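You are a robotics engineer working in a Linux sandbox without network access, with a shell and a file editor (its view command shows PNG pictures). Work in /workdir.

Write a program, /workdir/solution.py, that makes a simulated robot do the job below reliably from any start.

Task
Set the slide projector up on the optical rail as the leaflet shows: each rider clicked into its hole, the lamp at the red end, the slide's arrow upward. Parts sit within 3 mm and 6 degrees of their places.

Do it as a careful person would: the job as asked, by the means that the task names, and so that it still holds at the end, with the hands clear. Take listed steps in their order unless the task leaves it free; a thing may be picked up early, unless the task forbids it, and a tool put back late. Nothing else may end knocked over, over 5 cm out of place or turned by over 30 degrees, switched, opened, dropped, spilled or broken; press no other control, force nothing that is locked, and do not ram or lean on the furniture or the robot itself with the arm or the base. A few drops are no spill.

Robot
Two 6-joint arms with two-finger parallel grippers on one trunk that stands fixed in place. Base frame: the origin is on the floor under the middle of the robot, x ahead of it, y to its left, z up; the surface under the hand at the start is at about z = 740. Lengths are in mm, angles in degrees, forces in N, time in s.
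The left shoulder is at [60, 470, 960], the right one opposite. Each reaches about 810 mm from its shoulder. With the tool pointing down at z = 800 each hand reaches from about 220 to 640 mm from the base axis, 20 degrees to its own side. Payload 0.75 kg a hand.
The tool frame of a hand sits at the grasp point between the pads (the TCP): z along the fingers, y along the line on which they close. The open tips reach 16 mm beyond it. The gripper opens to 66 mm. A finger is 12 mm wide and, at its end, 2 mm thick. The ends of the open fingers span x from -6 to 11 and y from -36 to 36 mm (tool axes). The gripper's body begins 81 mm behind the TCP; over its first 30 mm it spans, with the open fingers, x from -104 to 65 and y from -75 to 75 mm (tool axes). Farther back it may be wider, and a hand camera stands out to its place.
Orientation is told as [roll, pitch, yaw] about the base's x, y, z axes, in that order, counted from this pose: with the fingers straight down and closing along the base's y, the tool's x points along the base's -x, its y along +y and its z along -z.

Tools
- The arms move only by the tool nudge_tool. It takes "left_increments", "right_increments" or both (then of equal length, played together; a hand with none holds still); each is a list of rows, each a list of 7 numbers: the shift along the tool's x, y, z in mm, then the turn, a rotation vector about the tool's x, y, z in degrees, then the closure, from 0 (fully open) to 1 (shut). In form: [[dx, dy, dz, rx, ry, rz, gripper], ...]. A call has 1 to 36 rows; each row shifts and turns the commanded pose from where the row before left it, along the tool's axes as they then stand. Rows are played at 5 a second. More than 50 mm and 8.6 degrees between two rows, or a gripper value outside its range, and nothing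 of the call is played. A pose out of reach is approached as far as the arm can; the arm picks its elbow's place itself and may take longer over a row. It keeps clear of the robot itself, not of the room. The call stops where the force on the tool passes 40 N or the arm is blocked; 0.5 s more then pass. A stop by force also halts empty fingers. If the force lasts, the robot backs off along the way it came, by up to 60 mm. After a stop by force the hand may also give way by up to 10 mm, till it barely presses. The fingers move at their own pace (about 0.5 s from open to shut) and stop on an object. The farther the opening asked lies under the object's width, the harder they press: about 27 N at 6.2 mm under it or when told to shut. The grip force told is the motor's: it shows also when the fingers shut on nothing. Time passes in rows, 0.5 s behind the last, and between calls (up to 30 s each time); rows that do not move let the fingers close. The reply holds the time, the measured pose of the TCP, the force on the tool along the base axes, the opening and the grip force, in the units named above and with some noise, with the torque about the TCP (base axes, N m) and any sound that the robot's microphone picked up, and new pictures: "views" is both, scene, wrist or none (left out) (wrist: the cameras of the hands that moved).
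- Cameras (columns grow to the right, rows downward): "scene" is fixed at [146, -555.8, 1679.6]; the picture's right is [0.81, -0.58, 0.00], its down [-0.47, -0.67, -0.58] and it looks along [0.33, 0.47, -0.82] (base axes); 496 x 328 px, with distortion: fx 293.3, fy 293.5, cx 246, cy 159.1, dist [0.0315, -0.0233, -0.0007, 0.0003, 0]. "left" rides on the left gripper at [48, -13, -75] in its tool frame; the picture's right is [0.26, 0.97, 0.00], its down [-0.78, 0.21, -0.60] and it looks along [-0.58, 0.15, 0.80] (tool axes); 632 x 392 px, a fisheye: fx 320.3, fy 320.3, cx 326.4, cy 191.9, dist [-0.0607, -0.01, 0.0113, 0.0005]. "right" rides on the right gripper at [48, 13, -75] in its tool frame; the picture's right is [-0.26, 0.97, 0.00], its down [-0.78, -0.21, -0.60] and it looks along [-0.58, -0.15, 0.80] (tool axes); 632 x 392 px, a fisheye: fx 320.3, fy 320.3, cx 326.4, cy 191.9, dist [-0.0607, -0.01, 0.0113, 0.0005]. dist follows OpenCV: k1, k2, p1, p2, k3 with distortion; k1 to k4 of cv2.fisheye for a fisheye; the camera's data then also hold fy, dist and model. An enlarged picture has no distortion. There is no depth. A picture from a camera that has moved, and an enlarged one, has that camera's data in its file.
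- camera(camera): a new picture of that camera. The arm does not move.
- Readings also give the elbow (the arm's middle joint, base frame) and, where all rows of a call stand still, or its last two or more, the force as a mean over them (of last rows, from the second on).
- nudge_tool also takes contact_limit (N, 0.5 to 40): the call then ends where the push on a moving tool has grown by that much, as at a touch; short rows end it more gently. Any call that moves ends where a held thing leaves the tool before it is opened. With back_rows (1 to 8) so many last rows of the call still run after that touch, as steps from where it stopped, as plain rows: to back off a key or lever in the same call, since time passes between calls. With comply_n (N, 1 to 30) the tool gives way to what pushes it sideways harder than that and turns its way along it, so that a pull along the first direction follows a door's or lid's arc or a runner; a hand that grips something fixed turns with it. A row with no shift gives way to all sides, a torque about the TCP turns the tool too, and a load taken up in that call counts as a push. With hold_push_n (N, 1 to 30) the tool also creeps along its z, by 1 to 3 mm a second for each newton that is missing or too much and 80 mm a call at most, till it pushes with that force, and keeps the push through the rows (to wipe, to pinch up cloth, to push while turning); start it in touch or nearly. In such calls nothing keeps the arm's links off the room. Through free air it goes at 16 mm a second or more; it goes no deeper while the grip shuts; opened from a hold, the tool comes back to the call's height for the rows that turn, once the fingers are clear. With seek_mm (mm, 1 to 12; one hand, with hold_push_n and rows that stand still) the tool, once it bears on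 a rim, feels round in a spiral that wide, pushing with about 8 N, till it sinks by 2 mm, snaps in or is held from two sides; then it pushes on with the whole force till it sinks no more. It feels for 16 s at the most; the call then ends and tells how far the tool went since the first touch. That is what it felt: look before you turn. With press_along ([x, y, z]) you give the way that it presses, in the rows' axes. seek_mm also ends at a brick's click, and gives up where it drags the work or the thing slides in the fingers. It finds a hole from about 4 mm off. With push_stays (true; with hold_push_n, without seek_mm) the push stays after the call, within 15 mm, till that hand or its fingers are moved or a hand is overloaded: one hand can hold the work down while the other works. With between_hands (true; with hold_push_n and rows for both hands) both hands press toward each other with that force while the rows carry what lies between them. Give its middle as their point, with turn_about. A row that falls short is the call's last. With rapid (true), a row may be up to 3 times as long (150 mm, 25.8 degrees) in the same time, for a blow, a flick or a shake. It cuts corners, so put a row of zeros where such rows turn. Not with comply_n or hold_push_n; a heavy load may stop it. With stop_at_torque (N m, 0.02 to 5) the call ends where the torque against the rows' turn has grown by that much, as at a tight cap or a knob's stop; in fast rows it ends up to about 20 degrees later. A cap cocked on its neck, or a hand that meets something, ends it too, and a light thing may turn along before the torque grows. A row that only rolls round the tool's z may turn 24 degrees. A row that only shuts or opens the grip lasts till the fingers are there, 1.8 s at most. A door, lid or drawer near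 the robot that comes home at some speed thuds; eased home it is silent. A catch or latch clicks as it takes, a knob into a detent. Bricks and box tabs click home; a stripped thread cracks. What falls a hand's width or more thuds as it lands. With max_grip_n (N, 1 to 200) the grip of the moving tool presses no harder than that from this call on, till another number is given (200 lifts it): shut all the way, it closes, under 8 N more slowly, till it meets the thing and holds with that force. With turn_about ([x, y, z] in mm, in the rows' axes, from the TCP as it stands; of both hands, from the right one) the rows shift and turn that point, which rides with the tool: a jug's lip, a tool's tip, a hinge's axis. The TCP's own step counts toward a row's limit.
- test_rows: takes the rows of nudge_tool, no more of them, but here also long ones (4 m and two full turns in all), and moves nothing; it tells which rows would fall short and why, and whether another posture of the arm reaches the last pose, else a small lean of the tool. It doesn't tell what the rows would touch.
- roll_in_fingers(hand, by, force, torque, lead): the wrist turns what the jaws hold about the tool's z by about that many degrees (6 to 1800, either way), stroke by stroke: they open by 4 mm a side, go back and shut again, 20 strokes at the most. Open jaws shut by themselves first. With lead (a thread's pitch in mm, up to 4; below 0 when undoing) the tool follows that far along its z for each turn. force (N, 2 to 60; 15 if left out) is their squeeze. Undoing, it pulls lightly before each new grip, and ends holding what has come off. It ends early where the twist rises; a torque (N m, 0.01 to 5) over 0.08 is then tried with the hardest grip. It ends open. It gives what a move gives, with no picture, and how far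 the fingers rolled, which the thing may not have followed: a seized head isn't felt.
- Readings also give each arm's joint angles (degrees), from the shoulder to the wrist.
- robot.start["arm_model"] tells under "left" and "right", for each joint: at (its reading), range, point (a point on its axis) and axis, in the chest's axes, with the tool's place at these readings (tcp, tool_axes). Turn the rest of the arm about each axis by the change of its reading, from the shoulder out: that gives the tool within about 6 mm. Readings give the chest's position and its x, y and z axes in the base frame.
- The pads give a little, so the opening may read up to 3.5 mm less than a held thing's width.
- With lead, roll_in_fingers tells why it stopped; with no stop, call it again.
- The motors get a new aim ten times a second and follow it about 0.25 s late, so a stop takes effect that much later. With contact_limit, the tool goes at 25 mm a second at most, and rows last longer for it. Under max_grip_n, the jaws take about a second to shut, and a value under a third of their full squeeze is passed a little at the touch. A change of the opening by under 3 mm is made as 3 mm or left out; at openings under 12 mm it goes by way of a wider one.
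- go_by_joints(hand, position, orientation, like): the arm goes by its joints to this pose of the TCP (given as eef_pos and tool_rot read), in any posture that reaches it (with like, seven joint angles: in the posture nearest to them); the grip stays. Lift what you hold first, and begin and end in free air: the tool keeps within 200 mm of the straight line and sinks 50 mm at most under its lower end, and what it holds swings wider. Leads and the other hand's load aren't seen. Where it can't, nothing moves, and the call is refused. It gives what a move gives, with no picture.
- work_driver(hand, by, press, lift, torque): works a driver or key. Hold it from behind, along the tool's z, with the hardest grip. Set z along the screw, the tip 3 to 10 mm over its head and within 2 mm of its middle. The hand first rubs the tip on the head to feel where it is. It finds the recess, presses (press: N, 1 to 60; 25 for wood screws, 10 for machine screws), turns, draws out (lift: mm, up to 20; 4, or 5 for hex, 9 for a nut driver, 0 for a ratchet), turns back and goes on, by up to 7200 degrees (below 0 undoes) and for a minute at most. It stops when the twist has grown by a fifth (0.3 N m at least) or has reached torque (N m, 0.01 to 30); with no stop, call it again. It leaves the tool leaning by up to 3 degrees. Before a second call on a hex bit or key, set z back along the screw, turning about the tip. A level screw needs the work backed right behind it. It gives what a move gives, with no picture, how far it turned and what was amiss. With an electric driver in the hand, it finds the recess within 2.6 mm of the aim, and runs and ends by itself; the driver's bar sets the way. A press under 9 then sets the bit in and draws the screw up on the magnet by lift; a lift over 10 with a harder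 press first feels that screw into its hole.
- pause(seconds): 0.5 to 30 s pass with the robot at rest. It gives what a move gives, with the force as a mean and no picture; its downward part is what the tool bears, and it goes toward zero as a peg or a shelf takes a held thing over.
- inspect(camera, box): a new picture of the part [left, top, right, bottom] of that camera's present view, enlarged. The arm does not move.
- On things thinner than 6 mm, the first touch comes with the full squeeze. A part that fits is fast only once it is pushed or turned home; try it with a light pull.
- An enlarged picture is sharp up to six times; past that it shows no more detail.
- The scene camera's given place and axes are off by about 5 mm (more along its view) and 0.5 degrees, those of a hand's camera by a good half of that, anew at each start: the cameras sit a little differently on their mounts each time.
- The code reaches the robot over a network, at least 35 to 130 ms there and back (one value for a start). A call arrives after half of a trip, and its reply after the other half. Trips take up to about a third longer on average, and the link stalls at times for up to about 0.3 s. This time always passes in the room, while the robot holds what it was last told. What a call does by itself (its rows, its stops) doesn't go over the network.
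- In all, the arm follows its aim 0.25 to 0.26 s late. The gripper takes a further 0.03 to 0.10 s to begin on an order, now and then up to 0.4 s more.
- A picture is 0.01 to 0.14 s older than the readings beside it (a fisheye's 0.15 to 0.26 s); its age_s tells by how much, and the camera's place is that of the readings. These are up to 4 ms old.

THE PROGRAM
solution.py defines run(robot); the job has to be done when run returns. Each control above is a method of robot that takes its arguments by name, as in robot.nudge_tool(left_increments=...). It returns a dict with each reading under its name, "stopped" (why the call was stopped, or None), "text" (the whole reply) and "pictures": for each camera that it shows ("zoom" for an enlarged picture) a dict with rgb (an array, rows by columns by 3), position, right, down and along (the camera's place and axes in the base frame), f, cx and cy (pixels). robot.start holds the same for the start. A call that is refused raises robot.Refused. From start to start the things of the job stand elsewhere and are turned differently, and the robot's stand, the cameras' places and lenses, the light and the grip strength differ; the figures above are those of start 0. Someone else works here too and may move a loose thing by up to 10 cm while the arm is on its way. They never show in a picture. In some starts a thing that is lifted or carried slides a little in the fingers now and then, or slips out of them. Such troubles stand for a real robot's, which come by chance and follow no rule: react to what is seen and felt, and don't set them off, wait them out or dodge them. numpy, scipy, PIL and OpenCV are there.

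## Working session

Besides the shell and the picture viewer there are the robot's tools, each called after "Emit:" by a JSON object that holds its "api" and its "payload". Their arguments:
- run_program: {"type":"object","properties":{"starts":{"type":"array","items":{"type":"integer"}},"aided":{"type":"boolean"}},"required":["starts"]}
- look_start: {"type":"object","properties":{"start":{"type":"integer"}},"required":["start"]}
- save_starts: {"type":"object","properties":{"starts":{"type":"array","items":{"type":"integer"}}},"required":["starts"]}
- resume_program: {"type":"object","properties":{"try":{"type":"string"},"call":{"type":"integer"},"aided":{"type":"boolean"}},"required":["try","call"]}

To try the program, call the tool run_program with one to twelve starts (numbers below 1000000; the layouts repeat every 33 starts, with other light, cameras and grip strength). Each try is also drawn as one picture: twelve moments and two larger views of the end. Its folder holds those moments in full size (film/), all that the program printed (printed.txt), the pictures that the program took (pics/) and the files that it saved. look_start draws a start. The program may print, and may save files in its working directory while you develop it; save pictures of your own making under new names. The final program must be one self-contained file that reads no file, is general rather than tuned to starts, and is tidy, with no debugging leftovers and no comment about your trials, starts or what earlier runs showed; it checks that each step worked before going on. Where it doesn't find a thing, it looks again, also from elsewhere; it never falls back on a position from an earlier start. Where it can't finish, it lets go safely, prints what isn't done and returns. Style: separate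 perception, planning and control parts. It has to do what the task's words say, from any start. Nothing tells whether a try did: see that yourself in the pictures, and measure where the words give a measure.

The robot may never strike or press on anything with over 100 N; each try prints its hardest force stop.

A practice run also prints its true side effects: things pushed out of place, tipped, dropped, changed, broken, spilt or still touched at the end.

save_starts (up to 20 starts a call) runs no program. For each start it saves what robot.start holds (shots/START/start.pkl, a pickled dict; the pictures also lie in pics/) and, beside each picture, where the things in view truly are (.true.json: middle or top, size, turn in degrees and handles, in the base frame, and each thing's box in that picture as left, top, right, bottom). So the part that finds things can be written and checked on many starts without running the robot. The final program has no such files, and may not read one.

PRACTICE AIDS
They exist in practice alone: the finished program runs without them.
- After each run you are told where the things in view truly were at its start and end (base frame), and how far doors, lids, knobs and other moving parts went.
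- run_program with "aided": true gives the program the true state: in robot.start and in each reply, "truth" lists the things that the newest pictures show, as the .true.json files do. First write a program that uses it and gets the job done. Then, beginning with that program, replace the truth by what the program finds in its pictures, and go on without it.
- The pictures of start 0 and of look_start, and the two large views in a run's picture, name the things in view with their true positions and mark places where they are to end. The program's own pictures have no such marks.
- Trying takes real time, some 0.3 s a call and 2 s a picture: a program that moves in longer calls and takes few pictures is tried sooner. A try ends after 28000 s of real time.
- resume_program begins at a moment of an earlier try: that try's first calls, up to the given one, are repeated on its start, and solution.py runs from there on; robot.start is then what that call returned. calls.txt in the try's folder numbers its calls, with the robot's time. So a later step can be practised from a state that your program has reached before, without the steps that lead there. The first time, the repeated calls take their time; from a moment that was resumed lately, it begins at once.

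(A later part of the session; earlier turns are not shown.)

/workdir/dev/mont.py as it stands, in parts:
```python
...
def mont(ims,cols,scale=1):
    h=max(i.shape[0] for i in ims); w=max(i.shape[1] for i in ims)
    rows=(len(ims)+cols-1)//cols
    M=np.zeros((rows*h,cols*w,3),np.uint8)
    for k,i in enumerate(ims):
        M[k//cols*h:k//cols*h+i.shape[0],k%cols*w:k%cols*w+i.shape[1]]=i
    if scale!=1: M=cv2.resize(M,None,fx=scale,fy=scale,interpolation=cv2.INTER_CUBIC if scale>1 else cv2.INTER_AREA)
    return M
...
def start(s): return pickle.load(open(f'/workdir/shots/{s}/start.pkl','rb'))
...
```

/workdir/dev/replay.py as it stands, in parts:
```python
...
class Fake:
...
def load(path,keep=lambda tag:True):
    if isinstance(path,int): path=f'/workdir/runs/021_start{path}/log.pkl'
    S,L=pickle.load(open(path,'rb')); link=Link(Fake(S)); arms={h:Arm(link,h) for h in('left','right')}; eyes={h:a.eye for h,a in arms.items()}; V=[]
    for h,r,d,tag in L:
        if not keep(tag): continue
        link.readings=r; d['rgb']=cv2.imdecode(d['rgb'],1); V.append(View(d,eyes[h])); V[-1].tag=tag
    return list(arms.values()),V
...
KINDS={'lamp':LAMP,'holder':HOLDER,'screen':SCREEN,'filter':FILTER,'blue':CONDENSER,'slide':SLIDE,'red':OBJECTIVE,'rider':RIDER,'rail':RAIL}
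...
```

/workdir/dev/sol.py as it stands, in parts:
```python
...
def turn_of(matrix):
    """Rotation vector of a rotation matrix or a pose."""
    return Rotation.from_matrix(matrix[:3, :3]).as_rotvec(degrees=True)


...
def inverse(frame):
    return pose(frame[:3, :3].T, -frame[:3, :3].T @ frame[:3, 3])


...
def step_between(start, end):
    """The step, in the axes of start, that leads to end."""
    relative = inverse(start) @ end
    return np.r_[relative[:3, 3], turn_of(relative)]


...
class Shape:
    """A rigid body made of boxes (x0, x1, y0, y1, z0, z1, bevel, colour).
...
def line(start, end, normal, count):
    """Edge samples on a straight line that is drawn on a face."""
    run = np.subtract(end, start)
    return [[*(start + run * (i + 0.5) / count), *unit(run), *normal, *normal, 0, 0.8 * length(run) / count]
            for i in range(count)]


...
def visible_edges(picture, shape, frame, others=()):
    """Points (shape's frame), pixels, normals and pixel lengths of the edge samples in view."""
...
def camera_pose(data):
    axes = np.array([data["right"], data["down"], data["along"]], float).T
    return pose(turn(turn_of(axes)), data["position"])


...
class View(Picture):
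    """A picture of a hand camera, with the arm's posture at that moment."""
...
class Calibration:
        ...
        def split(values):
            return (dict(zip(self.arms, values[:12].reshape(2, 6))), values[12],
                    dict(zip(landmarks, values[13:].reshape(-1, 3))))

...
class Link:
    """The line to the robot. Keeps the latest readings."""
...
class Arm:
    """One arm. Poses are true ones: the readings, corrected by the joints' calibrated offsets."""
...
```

View /workdir/runs/022_start5/film.png

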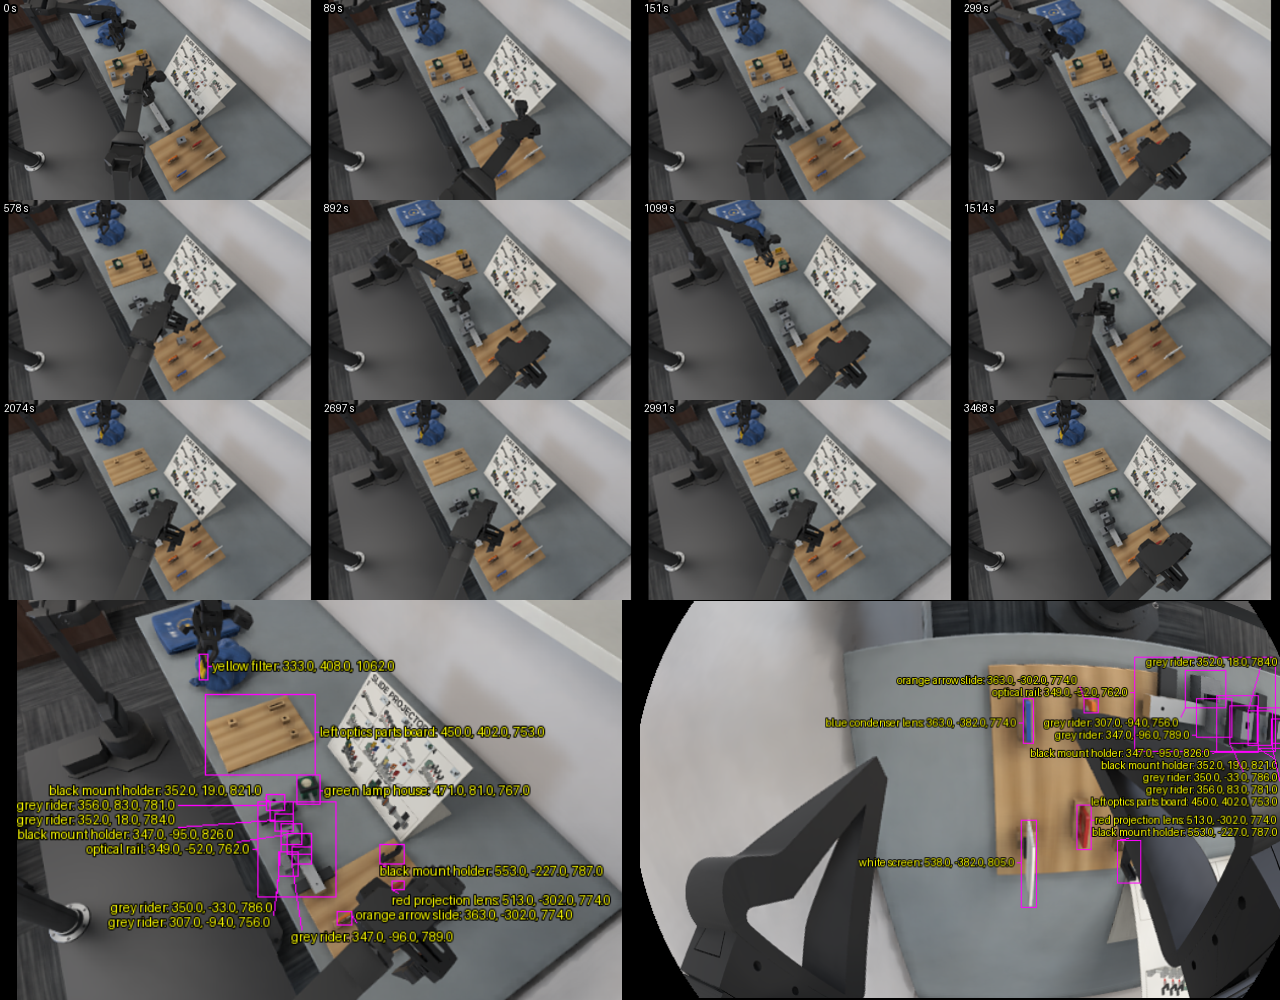

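```bash
cd /workdir && grep -v "inch\|match" runs/022_start5/printed.txt | cut -c1-170 | sed -n 121,200p; grep "plan" runs/022_start5/printed.txt | cut -c1-230 | head -12
```

```text
Trying again: the lamp at station 1 is not home.
[ 587  932s r 874]   gripped 49.3 pad [-6.9 -2.  59.5]
[ 600  945s r 892]   offer IN [-0.1  1.3 12.8] F [ 1.5 -0.6  1.3]
[ 603  948s r 896]       lean [-0. -0. -6.] [350.1  89.3 778.2] F [ 2.2 -1.6 10.2]
[ 604  948s r 898]       lean [-0. -0. -2.] [350.1  89.4 778.3] F [ 0.4 -0.7  6.8]
[ 604  948s r 898]   home [ 0.4  0.7 -0.5] F [ 0.4 -0.7  6.8]
[ 607  951s r 901] SEATED lamp at station 1
Trying again: the holder is not where it was.
[ 617  973s r 919]   recognise #617 holder 0.38 [532.  339.  783.6] tilt 74
[ 619  976s r 921]   recognise #619 holder 0.79 [495.2 280.1 786.5] tilt 7
[ 627  989s r 929]   gripped 8.1 pad [  0.2 -25.3  62.8]
[ 638 1003s r 945]   offer MISS [-0.  -0.9 18.8] F [-4.   6.8  1. ]
[ 646 1011s r 952]   offer MISS [ 1.3 -1.2 18.4] F [-4.5  7.8  2.8]
[ 655 1020s r 962]   offer IN [ 0.2  0.8 13.9] F [ 1.1 -0.8  1.9]
[ 658 1022s r 966]       lean [-0. -0. -6.] [348.5  23.4 782. ] F [-0.8  3.7  3.1]
[ 659 1023s r 967]       lean [-0. -0. -2.] [348.8  23.1 782.1] F [-1.3  3.   0.3]
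[ 659 1023s r 967]   home [ 0.6 -0.5 -1.6] F [-1.3  3.   0.3]
[ 662 1026s r 971] SEATED holder at station 2
Trying again: the holder is not where it was.
[ 673 1050s r 988]   recognise #673 holder 0.38 [535.5 319.1 786.3] tilt 76
[ 675 1053s r 992]   recognise #675 holder 0.80 [495.3 280.8 786.4] tilt 7
Trying again: the holder is not where it was.
[ 685 1073s r1008]   recognise #685 holder 0.39 [528.7 336.3 786.3] tilt 79
[ 687 1076s r1011]   recognise #687 holder 0.80 [495.5 280.8 786.3] tilt 7
Trying again: the holder is not where it was.
[ 697 1096s r1026]   recognise #697 holder 0.39 [529.5 343.5 778.1] tilt 102
[ 699 1099s r1030]   recognise #699 holder 0.82 [495.2 280.7 786.4] tilt 7
Trying again: the holder is not where it was.
[ 709 1119s r1045]   recognise #709 holder 0.39 [530.5 335.  778.3] tilt 85
[ 711 1122s r1048]   recognise #711 holder 0.80 [495.3 280.5 786.3] tilt 7
Trying again: the holder is not where it was.
[ 721 1142s r1063]   recognise #721 holder 0.35 [525.8 332.6 787.9] tilt 98
[ 723 1145s r1067]   recognise #723 holder 0.81 [495.3 280.7 786.5] tilt 7
Trying again: the holder is not where it was.
[ 733 1164s r1082]   recognise #733 holder 0.42 [532.  336.7 771.9] tilt 85
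[ 735 1168s r1086]   recognise #735 holder 0.82 [495.1 280.8 786.7] tilt 7
Trying again: the holder is not where it was.
[ 745 1187s r1102]   recognise #745 holder 0.45 [530.7 334.1 780.4] tilt 82
[ 747 1192s r1106]   recognise #747 holder 0.85 [535.9 333.2 783.6] tilt 4
[ 755 1203s r1114]   gripped 8.1 pad [ -0.4 -25.8  64.9]
[ 767 1217s r1134]   offer MISS [ 0.1  0.1 18.2] F [-1.7  2.7  3.5]
[ 777 1227s r1145]   offer IN [-0.3  0.7 11.6] F [-4.7  7.4  1.8]
[ 780 1230s r1151]       lean [-0. -0. -6.] [344.4 -92.  786.8] F [-0.4 -0.4  5.5]
[ 781 1231s r1153]       lean [-0. -0. -2.] [344.3 -91.3 786.7] F [ 0.6 -2.   5.3]
[ 781 1231s r1153]   home [-1.5 -1.1 -0.4] F [ 0.6 -2.   5.3]
[ 784 1234s r1157] SEATED holder at station 4
Trying again: the yellow filter is not where it was.
[ 794 1255s r1174]   recognise #794 yellow filter 0.82 [546.4 487.5 769. ] tilt 0
[ 802 1266s r1182]   gripped 49.0 pad [ 0.8 -0.2 41.4]
Trying again: the rail is not where it was.
Trying again: the rail was not found.
Trying again: the rail was not found.
Trying again: the rail was not found.
Trying again: the rail was not found.
Trying again: the rail was not found.
Trying again: the rail was not found.
Trying again: the rail was not found.
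Trying again: the rail was not found.
Trying again: the rail was not found.
Trying again: the rail was not found.
Trying again: the rail was not found.
Trying again: the rail was not found.
Trying again: the rail was not found.
Trying again: the rail was not found.
Trying again: the rail was not found.
Trying again: the rail was not found.
Trying again: the rail was not found.
Trying again: the rail was not found.
Trying again: the rail was not found.
Trying again: the rail was not found.
Trying again: the rail was not found.
Trying again: the rail was not found.
Trying again: the rail was not found.
Trying again: the rail was not found.
Trying again: the rail was not found.
Trying again: the rail was not found.
Trying again: the rail was not found.
Trying again: the rail was not found.
Trying again: the rail was not found.
Trying again: the rail was not found.
[  69  129s r 121] railplan [420.8  12.  -90. ] berth [348. -16. 270.] to [348. -16.] -90 right pinch 2 slant 15 q [ 50  56  55  11  57 -45] right pinch 2 slant 15 q [ 54  43  82  13  43 -44] [array([ 286.7, -124.2,  759.9])]
[  69  129s r 122] plan rider [ 286.7 -124.2  759.9]  0.0 right pinch 0 slant 15 q [ 61  36  95 -11  61 148] -> [ 528.  -500.   737.1]  right pinch 0 slant 15 q [  3  39  90 -19  53 104]
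[  82  151s r 138] plan rider [ 287.3 -123.7  786. ] held 0.0 right pinch 0 slant 16 q [ 61  34  92 -10  67 147] -> [ 352.  -232.   746.1]  right pinch 0 slant 16 q [ 45  30 105 -14  57 144]
[  89  161s r 148] railplan [420.8  12.  -90. ] berth [348. -16. 270.] to [348. -16.] -90 right pinch 2 slant 15 q [ 50  56  55  11  57 -45] right pinch 2 slant 15 q [ 54  43  82  13  43 -44] []
[ 104  187s r 168] railplan [355.9 -21.1 -90.3] berth None
[ 104  187s r 168] plan rider [295.  161.5 758.8]  0.1 left pinch 0 slant 8 q [ 53  24 118  -1  31   3] -> rider at station 1  left pinch 0 slant 7 q [ 48  32  96   7  46 -47]
[ 104  187s r 168] plan rider [372.8 308.  767.8]  0.0 left pinch 0 slant 15 q [ 34  26 113 -15  52 141] -> rider at station 1  left pinch 0 slant 15 q [ 54  42  78  -9  72 148]
[ 104  187s r 168] plan rider [297.4 354.4 767.9]  0.3 left pinch 1 slant 15 q [ 36  13 136 -23  38 133] -> rider at station 1  left pinch 1 slant 15 q [ 55  31 100 -18  42  68]
[ 117  208s r 182] plan rider [372.5 308.4 792.8] held 0.0 left pinch 0 slant 17 q [ 34  24 110 -13  59 138] -> rider at station 1  left pinch 0 slant 16 q [ 54  42  78  -9  73 148]
[ 133  226s r 202] plan rider [295.  161.5 758.8]  0.1 left pinch 0 slant 8 q [ 53  24 118  -1  31   3] -> rider at station 2  left pinch 0 slant 7 q [ 53  40  81   6  53 -40]
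[ 133  226s r 202] plan rider [297.4 354.4 767.9]  0.4 left pinch 1 slant 15 q [ 36  13 136 -23  38 133] -> rider at station 2  left pinch 1 slant 15 q [ 60  39  84 -17  51  70]
[ 145  242s r 214] plan rider [295.9 162.  784. ] held 0.1 left pinch 0 slant 6 q [ 53  21 116  -2  38   5] -> rider at station 2  left pinch 0 slant 7 q [ 54  40  82   4  52 -39]
```

```bash
cd /workdir && awk '{n=$2; if ($1!="[") n=substr($1,2); if (n+0>=134 && n+0<=236 || /^Trying/) print}' runs/022_start5/printed.txt | cut -c1-170 | head -120; ls runs/022_start5/ runs/022_start5/film
```

```text
[ 135  232s r 206]     match #135 rider sup 0.90 n 79 col 0.75 [ 0.8 -0.6  0.1 -0.2 -0.  -0.1]
[ 137  235s r 207]       inch z791.7 [ 0.4 -0.8 -0.1] F [-3.   3.5  1.7]
[ 138  236s r 208]       inch z778.8 [ 0.  -0.7  1.2] F [ 0.6 -2.   3.2]
[ 139  236s r 208]       inch z769.9 [ 0.8  1.4 -0.7] F [ 0.2 -0.4  1.5]
[ 140  237s r 209]       inch z764.9 [ 0.7  1.4 -0.2] F [ 0.7 -0.7  1.5]
[ 141  239s r 210]   gripped 43.6 pad [ 0.6 -1.4 25.8]
[ 142  240s r 211]       inch z747.4 [ 0.6 -0.7 -0.3] F [-0.9  1.5 -4.1]
[ 143  241s r 212]       inch z756.0 [ 0.7 -1.4 -0.3] F [-0.8  0.2 -3.7]
[ 144  242s r 213]       inch z764.7 [-0.4 -0.1 -0.9] F [ 3.2 -3.5 -4.4]
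[ 145  242s r 213]     match #145 rider sup 0.77 n 69 col 0.75 [-0.1 -1.6  0.2  0.1 -0.4 -0.2]
[ 145  242s r 214] plan rider [295.9 162.  784. ] held 0.1 left pinch 0 slant 6 q [ 53  21 116  -2  38   5] -> rider at station 2  left pinch 0 slant 7 q [ 54  40  82   4
[ 146  244s r 215]     STOP stopped in row 5 (left hand): the held thing left the tool; the commanded pose is now the measured one
Trying again: the left arm was stopped: stopped in row 5 (left hand): the held thing left the tool; the commanded pose is now the measured one.
[ 155  264s r 229]   recognise #155 rider 0.60 [ 317.6 -152.9  766.5] tilt 166
[ 157  270s r 232]   recognise #157 rider 0.44 [ 317.7 -140.   757.4] tilt 88
[ 159  276s r 237]   recognise #159 rider 0.45 [ 324.4 -153.9  768.2] tilt 164
[ 161  282s r 242]   recognise #161 rider 0.83 [ 350.4 -232.6  768.9] tilt 0
[ 186  328s r 276]   recognise #186 rider 0.80 [312.5 168.8 759.2] tilt 0
[ 186  328s r 276] plan rider [312.5 168.8 759.2]  0.4 left pinch 0 slant 15 q [ 53  23 122 -18  23  42] -> rider at station 2  left pinch 0 slant 15 q [ 51  37  88  13  
[ 186  328s r 276] plan rider [297.4 354.4 767.9]  0.4 left pinch 1 slant 15 q [ 36  13 136 -23  38 133] -> rider at station 2  left pinch 1 slant 15 q [ 60  39  84 -17  
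[ 188  331s r 279]     match #188 rider sup 0.89 n 76 col 0.82 [ 0.2 -1.2 -0.1 -0.3 -0.   0. ]
[ 190  334s r 281]       inch z791.1 [ 0.4  0.2 -0. ] F [-2.9  3.5  2.3]
[ 191  335s r 281]       inch z778.6 [ 1.   0.2 -0. ] F [-3.   2.9  1.7]
[ 192  336s r 282]       inch z769.9 [ 0.4 -0.4 -0. ] F [-1.5  4.1  2.2]
[ 193  337s r 283]       inch z765.0 [-0.4 -0.2 -0.4] F [-2.3  4.2  1.6]
Trying again: the fingers did not close right on the rider.
[ 196  341s r 285] plan rider [312.8 169.8 759. ]  1.2 left pinch 1 slant 22 q [  39   26  117   37   38 -108] -> rider at station 2  left pinch 1 slant 23 q [  48   55  
[ 196  341s r 285] plan rider [297.4 354.4 767.9]  0.4 left pinch 1 slant 15 q [ 36  13 136 -23  38 133] -> rider at station 2  left pinch 1 slant 15 q [ 60  39  84 -17  
[ 198  345s r 288]     match #198 rider sup 0.94 n 76 col 0.62 [-0.7 -0.3 -0.4 -0.2  0.4 -0.2]
[ 200  348s r 289]       inch z799.6 [-0.7 -0.2 -0.1] F [-2.8  1.2  1.1]
[ 201  349s r 290]       inch z787.0 [0.  0.3 0.3] F [ 0.  -0.6  2.7]
[ 202  350s r 291]       inch z778.3 [-0.8 -0.   0.1] F [-2.2  1.5  1.9]
[ 203  350s r 291]       inch z773.5 [ 0.2  0.8 -1.1] F [-2.7  1.4  2.7]
[ 204  352s r 292]   gripped 31.0 pad [ 0.1  0.8 24.9]
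[ 205  353s r 293]       inch z756.1 [ 2.2 -1.9  1.3] F [-0.5 -0.3 -4.5]
[ 206  354s r 294]       inch z764.7 [0.5 0.2 0.1] F [ 3.4 -2.1 -3.8]
[ 207  355s r 295]       inch z773.4 [-0.2  0.2  0.5] F [-0.9 -0.9 -4. ]
[ 208  355s r 296]     match #208 rider sup 0.86 n 65 col 0.77 [-0.2  0.2 -0.3 -0.4  0.1 -0.3]
[ 208  355s r 296] plan rider [297.9 354.6 793.6] held 0.3 left pinch 1 slant 15 q [ 36  10 134 -19  45 127] -> rider at station 2  left pinch 1 slant 15 q [ 60  40  83 -
[ 210  359s r 301]     match #210 rider sup 0.75 n 63 col 0.27 [ 0.1  0.1 -0.4 -0.2 -0.1 -0.2]
[ 210  359s r 301]     match #210 assembly sup 0.75 n 205  [-0.2  0.4  0.3 -0.  -0.1  0.2]
[ 212  361s r 303]     match #212 rider sup 0.91 n 65 col 0.28 [-0.1  0.1  0.1  0.1  0.   0.1]
[ 212  361s r 303]     match #212 assembly sup 0.81 n 160  [-0.1 -0.1 -0.3  0.3 -0.3 -0.3]
[ 213  362s r 304]       inch z782.1 [-0.6  0.2  0.4] F [-1.2  1.8  1.5]
[ 214  363s r 305]       inch z779.2 [-0.7  1.1 -1.6] F [-3.2  4.5  1.4]
[ 215  364s r 306]       inch z776.7 [-0.1  0.9 -1.2] F [-2.7  5.8  0.7]
[ 216  365s r 307]       inch z775.6 [ 0.4 -0.1  0. ] F [-2.7  6.3  0.4]
[ 217  366s r 308]       inch z771.7 [0.5 0.4 0.3] F [ 2.5 -3.7  1.4]
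[ 218  367s r 309]       inch z767.2 [0.8 0.2 3.1] F [-3.2  4.7  5.6]
[ 218  367s r 309]   offer MISS [0.8 0.2 9.1] F [-3.2  4.7  5.6]
[ 219  368s r 310]       inch z782.3 [ 1.4 -3.2 -0.1] F [-0.6  3.1 -2.1]
[ 220  369s r 311]       inch z794.3 [-1.3  1.4 -6. ] F [ 3.6 -7.5 -2.6]
[ 222  370s r 313]     match #222 rider sup 0.91 n 65 col 0.28 [ 0.  -0.  -0.  -0.  -0.1 -0.1]
[ 222  370s r 313]     match #222 assembly sup 0.80 n 157  [-0.1  0.1  0.7  0.1 -0.1 -0. ]
[ 223  372s r 314]       inch z779.7 [ 0.4  0.8 -0.3] F [ 1.  -2.5  0.3]
[ 224  372s r 315]       inch z778.1 [ 0.9 -0.   1.3] F [ 0.3 -1.   1.6]
[ 225  373s r 316]       inch z777.3 [-0.6 -0.2  0.2] F [-1.8  1.2  1.2]
[ 226  374s r 317]       inch z772.4 [-0.6  0.3  0.8] F [-1.5  4.3  0.8]
[ 227  375s r 318]       inch z767.9 [-0.4 -0.1  1.9] F [-4.6  5.8  4.6]
[ 227  375s r 318]   offer IN [-0.4 -0.1  7.9] F [-4.6  5.8  4.6]
[ 228  376s r 319]       lean [ -0.  -0. -14.] [356.5  47.4 767.3] F [ 1.6 -1.5  7.7]
[ 229  378s r 321]       lean [ -0.  -0. -24.] [356.4  47.  765.3] F [ 1.5 -1.6 19.8]
[ 230  379s r 323]       lean [ -0.  -0. -32.] [356.3  47.  761.4] F [ 3.7 -5.1 24.2]
[ 231  381s r 326]       lean [-0. -0. -2.] [356.8  47.7 762.1] F [-0.8  0.   4.9]
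[ 231  381s r 326]   home [-0.4  0.   0.2] F [-0.8  0.   4.9]
[ 234  384s r 329]     match #234 assembly sup 0.79 n 131  [-0.2 -0.2 -0.2 -0.   0.   0.2]
[ 234  384s r 329]     match #234 rider sup 0.84 n 76 col 0.49 [ 0.1  0.4  0.8  1.9 -0.3  0.5]
[ 234  384s r 329] SEATED rider at station 2
[ 234  384s r 329] plan rider [312.8 169.8 759. ]  1.2 left pinch 0 slant 8 q [ 52  25 116  -6  32  30] -> rider at station 3  left pinch 0 slant 7 q [ 57  48  65   5  61
[ 236  387s r 332]     match #236 rider sup 0.20 n 76 col 0.58 [-14.3   9.8   9.3  -1.3  -1.2   0.8]
Trying again: the rider is not where it was.
Trying again: the rider at station 4 is not home.
Trying again: the right arm was stopped: stopped in row 20 (right hand): the arm was blocked; the commanded pose is now the measured one.
Trying again: the rider at station 4 is not home.
Trying again: the lamp at station 1 is not home.
Trying again: the holder is not where it was.
Trying again: the holder is not where it was.
Trying again: the holder is not where it was.
Trying again: the holder is not where it was.
Trying again: the holder is not where it was.
Trying again: the holder is not where it was.
Trying again: the holder is not where it was.
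Trying again: the holder is not where it was.
Trying again: the yellow filter is not where it was.
Trying again: the rail is not where it was.
Trying again: the rail was not found.
Trying again: the rail was not found.
Trying again: the rail was not found.
Trying again: the rail was not found.
Trying again: the rail was not found.
Trying again: the rail was not found.
Trying again: the rail was not found.
Trying again: the rail was not found.
Trying again: the rail was not found.
Trying again: the rail was not found.
Trying again: the rail was not found.
Trying again: the rail was not found.
Trying again: the rail was not found.
Trying again: the rail was not found.
Trying again: the rail was not found.
Trying again: the rail was not found.
Trying again: the rail was not found.
Trying again: the rail was not found.
Trying again: the rail was not found.
Trying again: the rail was not found.
Trying again: the rail was not found.
Trying again: the rail was not found.
Trying again: the rail was not found.
Trying again: the rail was not found.
Trying again: the rail was not found.
Trying again: the rail was not found.
Trying again: the rail was not found.
Trying again: the rail was not found.
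Trying again: the rail was not found.
Trying again: the rail was not found.
Trying again: the rail was not found.
Trying again: the rail was not found.
Trying again: the rail was not found.
Trying again: the rail was not found.
Trying again: the rail was not found.
runs/022_start5/:
calls.txt
film
film.png
log.pkl
pics
printed.txt
scene.pkl
solution.py

runs/022_start5/film:
00_0s.png
01_89s.png
02_151s.png
03_299s.png
04_578s.png
05_892s.png
06_1099s.png
07_1514s.png
08_2074s.png
09_2697s.png
10_2991s.png
11_3468s.png
```

```bash
cd /workdir && sed -n '193,197p' runs/022_start5/calls.txt | cut -c1-200; cat > dev/lg.sh <<'E'
#!/bin/bash
# lg.sh RUN from to [exclude-regex]
awk -v a=$2 -v b=$3 '/^\[/{n=$2; if ($1!="[") n=substr($1,2)} {if (n+0>=a && n+0<=b) print}' /workdir/runs/$1*/printed.txt | grep -Ev "${4:-zzzz}" | sed -E 's/^\[ *([0-9]+) +[0-9]+s r *[0-9]+\] */\1 /; s/  +/ /g' | cut -c1-${W:-150}
E
chmod +x dev/lg.sh; dev/lg.sh 022 296 330 plan; cd dev; python3 ov.py 022 311,313,328,236,155,429 .75 3
```

```text
193 336.7 s nudge_tool
194 338.1 s nudge_tool
195 339.2 s nudge_tool
196 340.9 s nudge_tool
197 345.1 s nudge_tool
296 match #296 assembly sup 0.80 n 113 [ 0.2 -0.1 0.8 -0. 0.2 0.1]
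296 match #296 rider sup 0.88 n 76 col 0.39 [-0.4 -0.3 0.9 -1.1 3. -0.2]
296 SEATED rider at station 3
299 match #299 rider sup 0.91 n 77 col 0.50 [ 0. -0.1 0. -0.1 -0.1 -0.4]
301 inch z801.0 [-0.9 -0.5 -0.1] F [-1.1 -1.9 2.3]
302 inch z788.5 [-1.1 0.1 -1.7] F [-0.6 -1.4 2.2]
303 inch z779.8 [1.6 0.4 1.6] F [-3.7 -2.9 1.5]
304 inch z774.9 [1.8 0.3 0.5] F [1. 0.1 2. ]
305 gripped 43.4 pad [ 0.3 -1.8 26.5]
306 inch z757.2 [-0.1 1.2 0.6] F [-1. 0.1 -4.3]
307 inch z765.9 [ 0.6 0.2 -0.1] F [-1. -1.2 -5. ]
308 inch z774.5 [ 1. -0.5 -0.1] F [ 1.4 1.5 -3.6]
309 match #309 rider sup 0.86 n 65 col 0.70 [ 0.3 -1.8 0.4 -0.2 -0. 0. ]
311 match #311 rider sup 0.73 n 62 col 0.87 [-0.1 -0.2 -0.2 -0.2 0.2 0.1]
311 match #311 assembly sup 0.73 n 148 [-0.6 -1.3 3.1 0.2 -0.9 -0.1]
313 match #313 rider sup 0.76 n 65 col 0.78 [ 0.1 0.1 -0.1 0.2 0. -0.5]
313 match #313 assembly sup 0.76 n 162 [ 0.4 -0.3 0.7 0. 0. -0.1]
314 inch z784.2 [-1.3 -0.9 0.2] F [1.7 2.6 1.3]
315 inch z782.1 [-0.7 -0.7 -1.1] F [-0.7 -0.3 2.3]
316 inch z780.3 [1.7 2.1 1.2] F [-4.2 -4.7 0.6]
317 inch z779.9 [0.9 0.4 0.8] F [ 3.3 5.1 -3. ]
318 inch z779.7 [-0.2 -1.5 -0.3] F [ 5.2 7.4 -3. ]
319 inch z779.4 [-0.6 0.1 0.4] F [ 2.3 2.4 -2.3]
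320 inch z775.4 [ 0.1 -0.1 0.5] F [1.1 2.7 0.5]
321 inch z770.9 [0.4 0.3 1.9] F [-1.9 -2.9 2.7]
321 offer IN [0.4 0.3 7.9] F [-1.9 -2.9 2.7]
322 lean [ -0. -0. -14.] [356.2 -67.6 770.5] F [-0.7 -0.3 8.4]
323 lean [ -0. -0. -24.] [356.4 -67.6 770.5] F [-1.6 -3.6 27.3]
324 lean [ -0. -0. -32.] [356.4 -67.7 770.4] F [-0.4 0.4 31.6]
325 lean [-0. -0. -2.] [356.3 -67.5 770.3] F [-1. -0.9 5.4]
325 home [ 0.6 -0.3 5.4] F [-1. -0.9 5.4]
328 match #328 assembly sup 0.71 n 167 [-1.3 -0.1 -0.6 0.3 -0.2 0.1]
328 match #328 rider sup 0.42 n 65 col 0.65 [-0.2 0.8 -6.7 -0.5 1.2 0.6]
Trying again: the rider at station 4 is not home.
```

View /workdir/tmp/a.png

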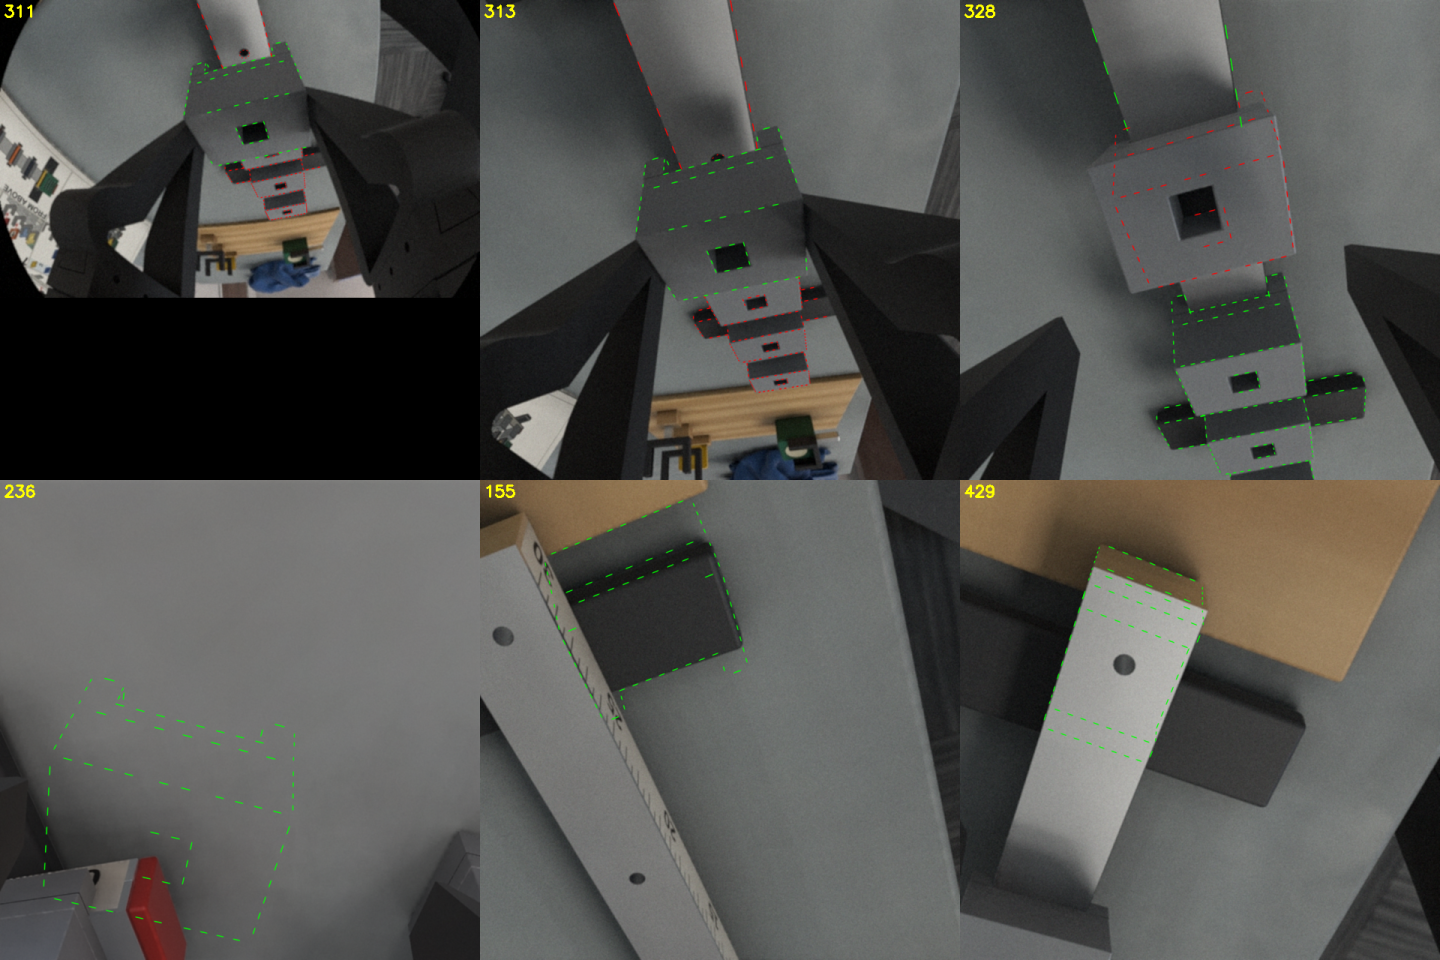

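```bash
cd /workdir && for d in runs/021_* runs/020_*; do echo $d $(stat -c '%y' $d/pics/001_* | cut -c12-19 | head -1) $(stat -c '%y' $d/printed.txt | cut -c12-19) $(tail -1 $d/calls.txt); done; cd dev; python3 ov.py 022 313,-328 1.2 2; ./lg.sh 022 437 499 plan | head -70
```

```text
runs/021_start34 06:53:36 96 129.6 s nudge_tool
runs/021_start35 06:53:47 96 128.0 s nudge_tool
runs/021_start36 06:53:14 96 124.3 s nudge_tool
runs/021_start45 06:53:49 96 120.2 s nudge_tool
runs/021_start46 06:53:13 96 121.8 s nudge_tool
runs/021_start50 06:53:31 96 124.8 s nudge_tool
runs/021_start56 06:53:33 96 122.0 s nudge_tool
runs/021_start58 06:53:14 96 125.3 s nudge_tool
runs/021_start63 06:53:19 96 126.5 s nudge_tool
runs/020_start2 06:48:59 27 36.2 s camera
runs/020_start23 06:48:52 27 33.3 s camera
437 gripped 43.4 pad [-0.8 0. 26.5]
438 inch z757.2 [ 1.3 1.7 -0.6] F [ 0. -0.1 -4.7]
439 inch z765.8 [-1. -1.1 -0.5] F [ 5.7 2.4 -3.8]
440 inch z774.5 [ 0.5 1.4 -0.4] F [ 0.1 -0.3 -3.6]
441 match #441 rider sup 0.90 n 65 col 0.77 [-0.4 0. 0.2 0. 0.4 -0.1]
443 match #443 rider sup 0.71 n 62 col 0.82 [-0.2 -0.2 0.2 -0.2 -0.5 -0.4]
443 match #443 assembly sup 0.78 n 163 [-0.1 0.4 3.3 0.4 -1.1 0. ]
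445 match #445 rider sup 0.76 n 65 col 0.79 [0.1 0.2 0. 0.2 0.2 0.5]
445 match #445 assembly sup 0.77 n 177 [-0.1 -0.6 0.2 -0.1 0.1 -0.1]
446 inch z780.1 [ 6.7 -8.7 -0.6] F [ -3.5 -10.1 3. ]
447 inch z779.3 [-0.8 0.7 -1.5] F [-2.8 -8.7 2.1]
448 inch z778.3 [-1. 0.6 -0.5] F [-2.9 -9. -1. ]
449 inch z778.4 [-1.1 0.6 -0.2] F [-3.6 -9.4 0.2]
450 inch z778.6 [-1.2 0.6 -0.3] F [-4. -8.3 -0.6]
451 inch z778.6 [-1.3 0.6 -0.3] F [-3.9 -8.7 -0.5]
452 inch z778.6 [-1.3 0.5 -0.3] F [-4.7 -8.6 -0.7]
453 inch z778.6 [-0.9 0.4 -0. ] F [-4.9 -9. -1.3]
454 inch z775.0 [-0.3 0.4 2.5] F [-4.4 -7.1 2.5]
455 inch z770.5 [2.6 0.7 4. ] F [-0.1 -5.1 15.5]
455 offer MISS [ 2.6 0.7 10. ] F [-0.1 -5.1 15.5]
456 inch z786.5 [ 1. 0.2 -2.6] F [-4.2 -9.2 -0.3]
457 inch z798.5 [0.6 0.9 1.5] F [-0.6 -3.4 -5.3]
459 match #459 rider sup 0.74 n 65 col 0.79 [-0.1 0.3 0.2 0.7 0.1 0.4]
459 match #459 assembly sup 0.70 n 189 [-1. -0.5 -0.2 -0.1 0.1 0. ]
460 inch z778.6 [2.1 1.7 1.6] F [-4.6 -5.1 0.1]
461 inch z778.7 [1.3 0.8 1.3] F [ 2.3 3.6 -1.6]
462 inch z778.7 [-1.7 -1.4 -1.6] F [ 5.3 6.3 -2.9]
463 inch z774.8 [0.2 0.3 1.4] F [ 2.6 3.8 -0.3]
464 inch z770.3 [0.4 0.8 2.4] F [-3.3 -4.8 2.5]
464 offer IN [0.4 0.8 8.4] F [-3.3 -4.8 2.5]
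465 lean [ -0. -0. -14.] [355.5 -65.1 768.9] F [1.7 3.5 6.8]
466 lean [ -0. -0. -24.] [355.8 -65.1 766.9] F [ 1.3 4.9 19.4]
467 lean [ -0. -0. -32.] [355.8 -66.7 762.5] F [ 3.8 6.1 24. ]
468 lean [-0. -0. -2.] [355.9 -66.9 762.1] F [-0.4 1.2 1.9]
468 home [ 0.7 -1.8 -2.2] F [-0.4 1.2 1.9]
471 match #471 assembly sup 0.65 n 124 [-0.3 -0.1 0.3 -0. -0.3 -0.1]
471 match #471 rider sup 0.77 n 71 col 0.69 [ 0.1 -0.7 -2.2 -1.9 -0.5 0.8]
Trying again: the rider at station 4 is not home.
475 match #475 rider sup 0.87 n 76 col 0.67 [ 0.2 0.1 0. -0. -0.2 0.1]
477 inch z814.6 [0.4 4.2 0.7] F [-4.2 -6.7 0.3]
478 inch z802.0 [-0.7 -1.5 -0.7] F [0.9 1. 2.9]
479 inch z793.3 [2.3 0.7 1. ] F [-3.8 -4.7 0.9]
480 inch z788.4 [-0.2 -1.8 -0.1] F [0.5 1.4 2.9]
481 gripped 43.4 pad [-1.8 0.2 25.9]
482 heard: snap
482 inch z770.2 [-2.8 -1.2 -3.6] F [-3.2 -4.2 -8.4]
483 inch z778.9 [-0.6 1. 0.9] F [ -2.6 -2.5 -12.5]
484 inch z787.6 [-1.8 -0.5 -7. ] F [ 2.9 5. -15.1]
485 match #485 rider sup 0.77 n 64 col 0.71 [ 0.1 0.3 0.8 0.2 0.5 -0. ]
487 match #487 rider sup 0.70 n 63 col 0.78 [-0.5 0.4 0.2 0.5 0.1 0.5]
487 match #487 assembly sup 0.54 n 173 [12.1 -4.7 11.9 0. -3.4 0.1]
489 match #489 rider sup 0.67 n 65 col 0.73 [ 0.2 -0. 0.1 -0.1 -0.1 0. ]
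489 match #489 assembly sup 0.64 n 182 [ 5.4 -4.3 0.3 0.4 -0.9 -1.2]
490 inch z781.1 [ 1.3 -2.4 -0.4] F [ -3. -4.1 -11.5]
491 inch z784.1 [ 2.2 -1.3 -0.2] F [ -3.4 -3.4 -11.2]
492 inch z779.6 [ 1.4 -2.2 0.5] F [ 6. 6.8 -12.4]
492 offer IN [ 1.4 -2.2 6.5] F [ 6. 6.8 -12.4]
493 lean [ -0. -0. -14.] [345.9 -86.4 777.8] F [ 1.9 3.6 -6.8]
494 lean [ -0. -0. -24.] [343.7 -91.7 770.8] F [ 3.3 3.8 -2. ]
495 lean [ -0. -0. -32.] [343.9 -91.9 770.6] F [ 1.3 3.8 15.8]
496 lean [-0. -0. -2.] [343.8 -91.8 770.5] F [ 0.5 0.8 -6.8]
496 home [-2.3 -9.1 -3.2] F [ 0.5 0.8 -6.8]
499 match #499 assembly sup 0.72 n 103 [ 6.9 -2.4 -3.1 -0.6 0.8 -0.4]
499 match #499 rider sup 0.73 n 75 col 0.75 [-0.7 -0.6 -0.8 -1.5 2.5 1. ]
499 SEATED rider at station 4stat: cannot statx 'runs/021_start34/pics/001_*': No such file or directory
stat: cannot statx 'runs/021_start35/pics/001_*': No such file or directory
stat: cannot statx 'runs/021_start36/pics/001_*': No such file or directory
stat: cannot statx 'runs/021_start45/pics/001_*': No such file or directory
stat: cannot statx 'runs/021_start46/pics/001_*': No such file or directory
stat: cannot statx 'runs/021_start50/pics/001_*': No such file or directory
stat: cannot statx 'runs/021_start56/pics/001_*': No such file or directory
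stat: cannot statx 'runs/021_start58/pics/001_*': No such file or directory
stat: cannot statx 'runs/021_start63/pics/001_*': No such file or directory
stat: cannot statx 'runs/020_start2/pics/001_*': No such file or directory
stat: cannot statx 'runs/020_start23/pics/001_*': No such file or directory
```

View /workdir/tmp/a.png

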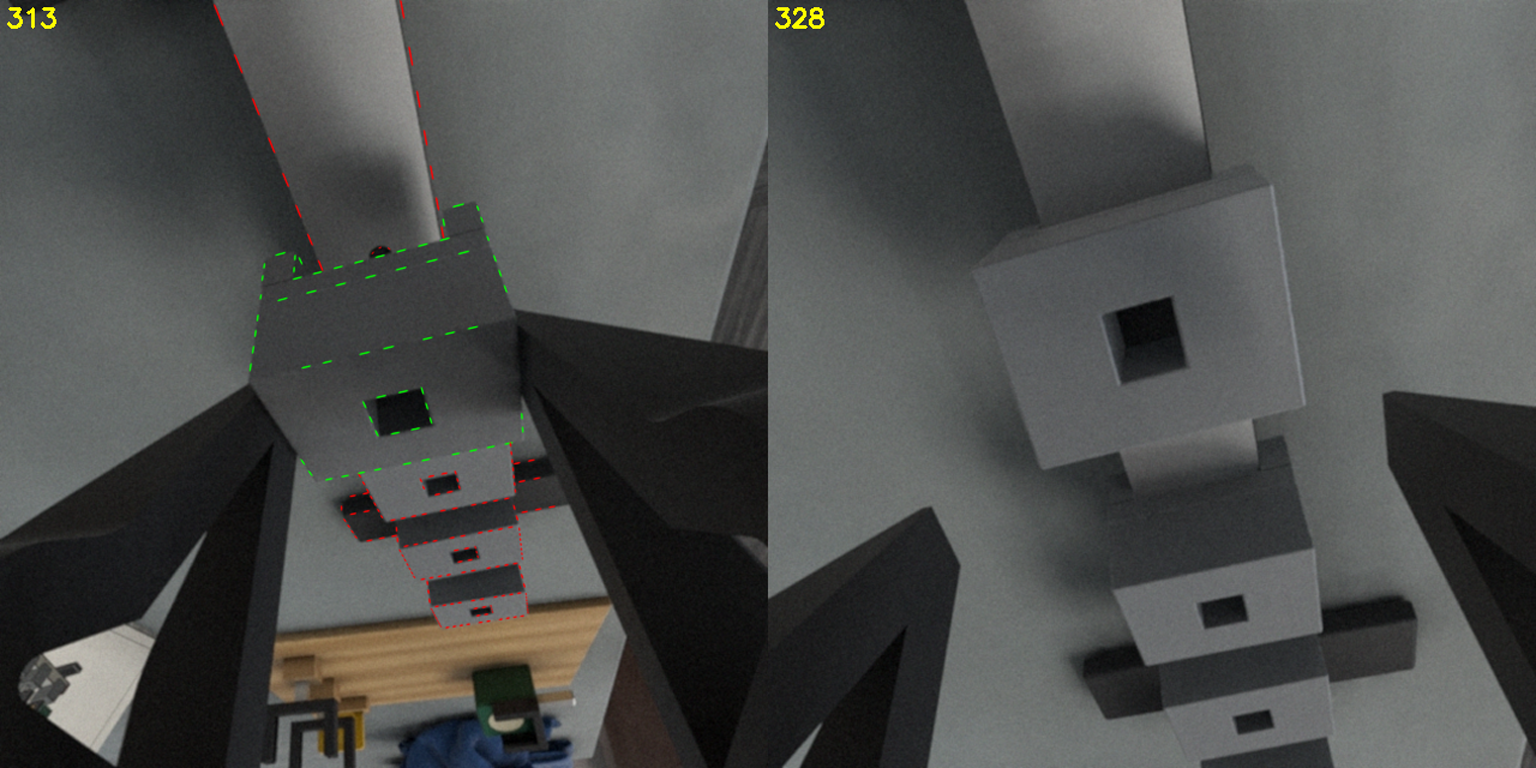

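```bash
cd /workdir/dev && cat > rp.py <<'E'
"""replay of hook logs"""
from replay import *
class Run:
    def __init__(s,pat):
        s.d=glob.glob(f'/workdir/runs/{pat}*')[0]; s.start,s.log=pickle.load(open(s.d+'/log.pkl','rb'))
        s.link=Link(Fake(s.start)); s.arms={h:Arm(s.link,h) for h in('left','right')}
        s.views={e[1]:e for e in s.log if e[0]=='view'}
        pics=[f for f in sorted(glob.glob(s.d+'/pics/*.png'),key=lambda f:int(f.split('/')[-1].split('_')[0])) if not f.split('/')[-1].startswith('000')]
        s.pics=dict(zip(s.views,pics))
    def view(s,n):
        _,_,h,r,d,o,g=s.views[n]; a=s.arms[h]; s.link.readings=r; a.offsets=o; a.eye.grey=g
        return View(dict(d,rgb=cv2.imread(s.pics[n])[...,::-1]),a.eye)
    def matches(s,n):
        R=[]
        for e in s.log:
            if e[0]=='match' and e[1]==n:
                if isinstance(e[2],str): sh=next(k.shape for k in KINDS.values() if k.name==e[2])
                else: sh=Shape([]); sh.low,sh.high,sh.edges=e[2][0],e[2][1],e[2][2].astype(float)
                O=[]
                for l,h,g in e[5]: o=Shape([]); o.low,o.high=l,h; O.append((o,g))
                R.append(types.SimpleNamespace(shape=sh,frame=e[3],spread=e[4],others=O,fit=e[6],support=e[7],name=e[2] if isinstance(e[2],str) else 'assembly'))
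        return R
def overlay(v,items,k=1,box=None,gain=1):
    im=np.clip(v.rgb[...,::-1]*float(gain),0,255).astype(np.uint8); o=np.zeros(2)
    if box: im=im[box[1]:box[3],box[0]:box[2]]; o=np.array(box[:2])
    im=cv2.resize(im,None,fx=k,fy=k,interpolation=cv2.INTER_CUBIC); B=inverse(v.camera)
    for j,(sh,F,O) in enumerate(items):
        _,px,n,sp=visible_edges(v,sh,B@F,[(a,B@b) for a,b in O]); c=[(0,255,0),(0,0,255),(255,0,255),(0,255,255)][j%4]
        for p,t in zip(px-o,n[:,::-1]*[-1,1]*np.maximum(sp[:,None]*.15,.5)):
            a,b=((p-t+.5)*k-.5)*16,((p+t+.5)*k-.5)*16; cv2.line(im,tuple(map(int,a)),tuple(map(int,b)),c,1,cv2.LINE_AA,4)
    return im
np.set_printoptions(precision=2,suppress=True,linewidth=200)
E
cat > t22.py <<'E'
from rp import *
R=Run('022'); v=R.view(313); m=R.matches(313)[1]; print(v.size,v.focal,v.centre, m.fit[:3,3], turn_of(m.fit))
for h,a in R.arms.items():
    d=R.start['pictures'][h]; R.link.readings=R.start; print(h, step_between(inverse(a.read_pose)@camera_pose(d),a.eye.mount))
a=overlay(v,[(m.shape,m.fit,m.others)],3,(150,0,400,250),1.5)
b=overlay(v,[(m.shape,m.fit,m.others)],3,(230,330,480,580),1.5)
cv2.imwrite('../tmp/a.png',mont([a,b],2))
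E
python3 t22.py
```

```text
[632 632] 419.8 [319.4 361.3] [355.68 -67.19 764.91] [ -0.58  -0.86 -90.31]
left [ 2.5   1.08 -0.51 -0.06  0.2   0.04]
right [-2.41 -0.43 -3.86  0.   -0.01  0.16]
```

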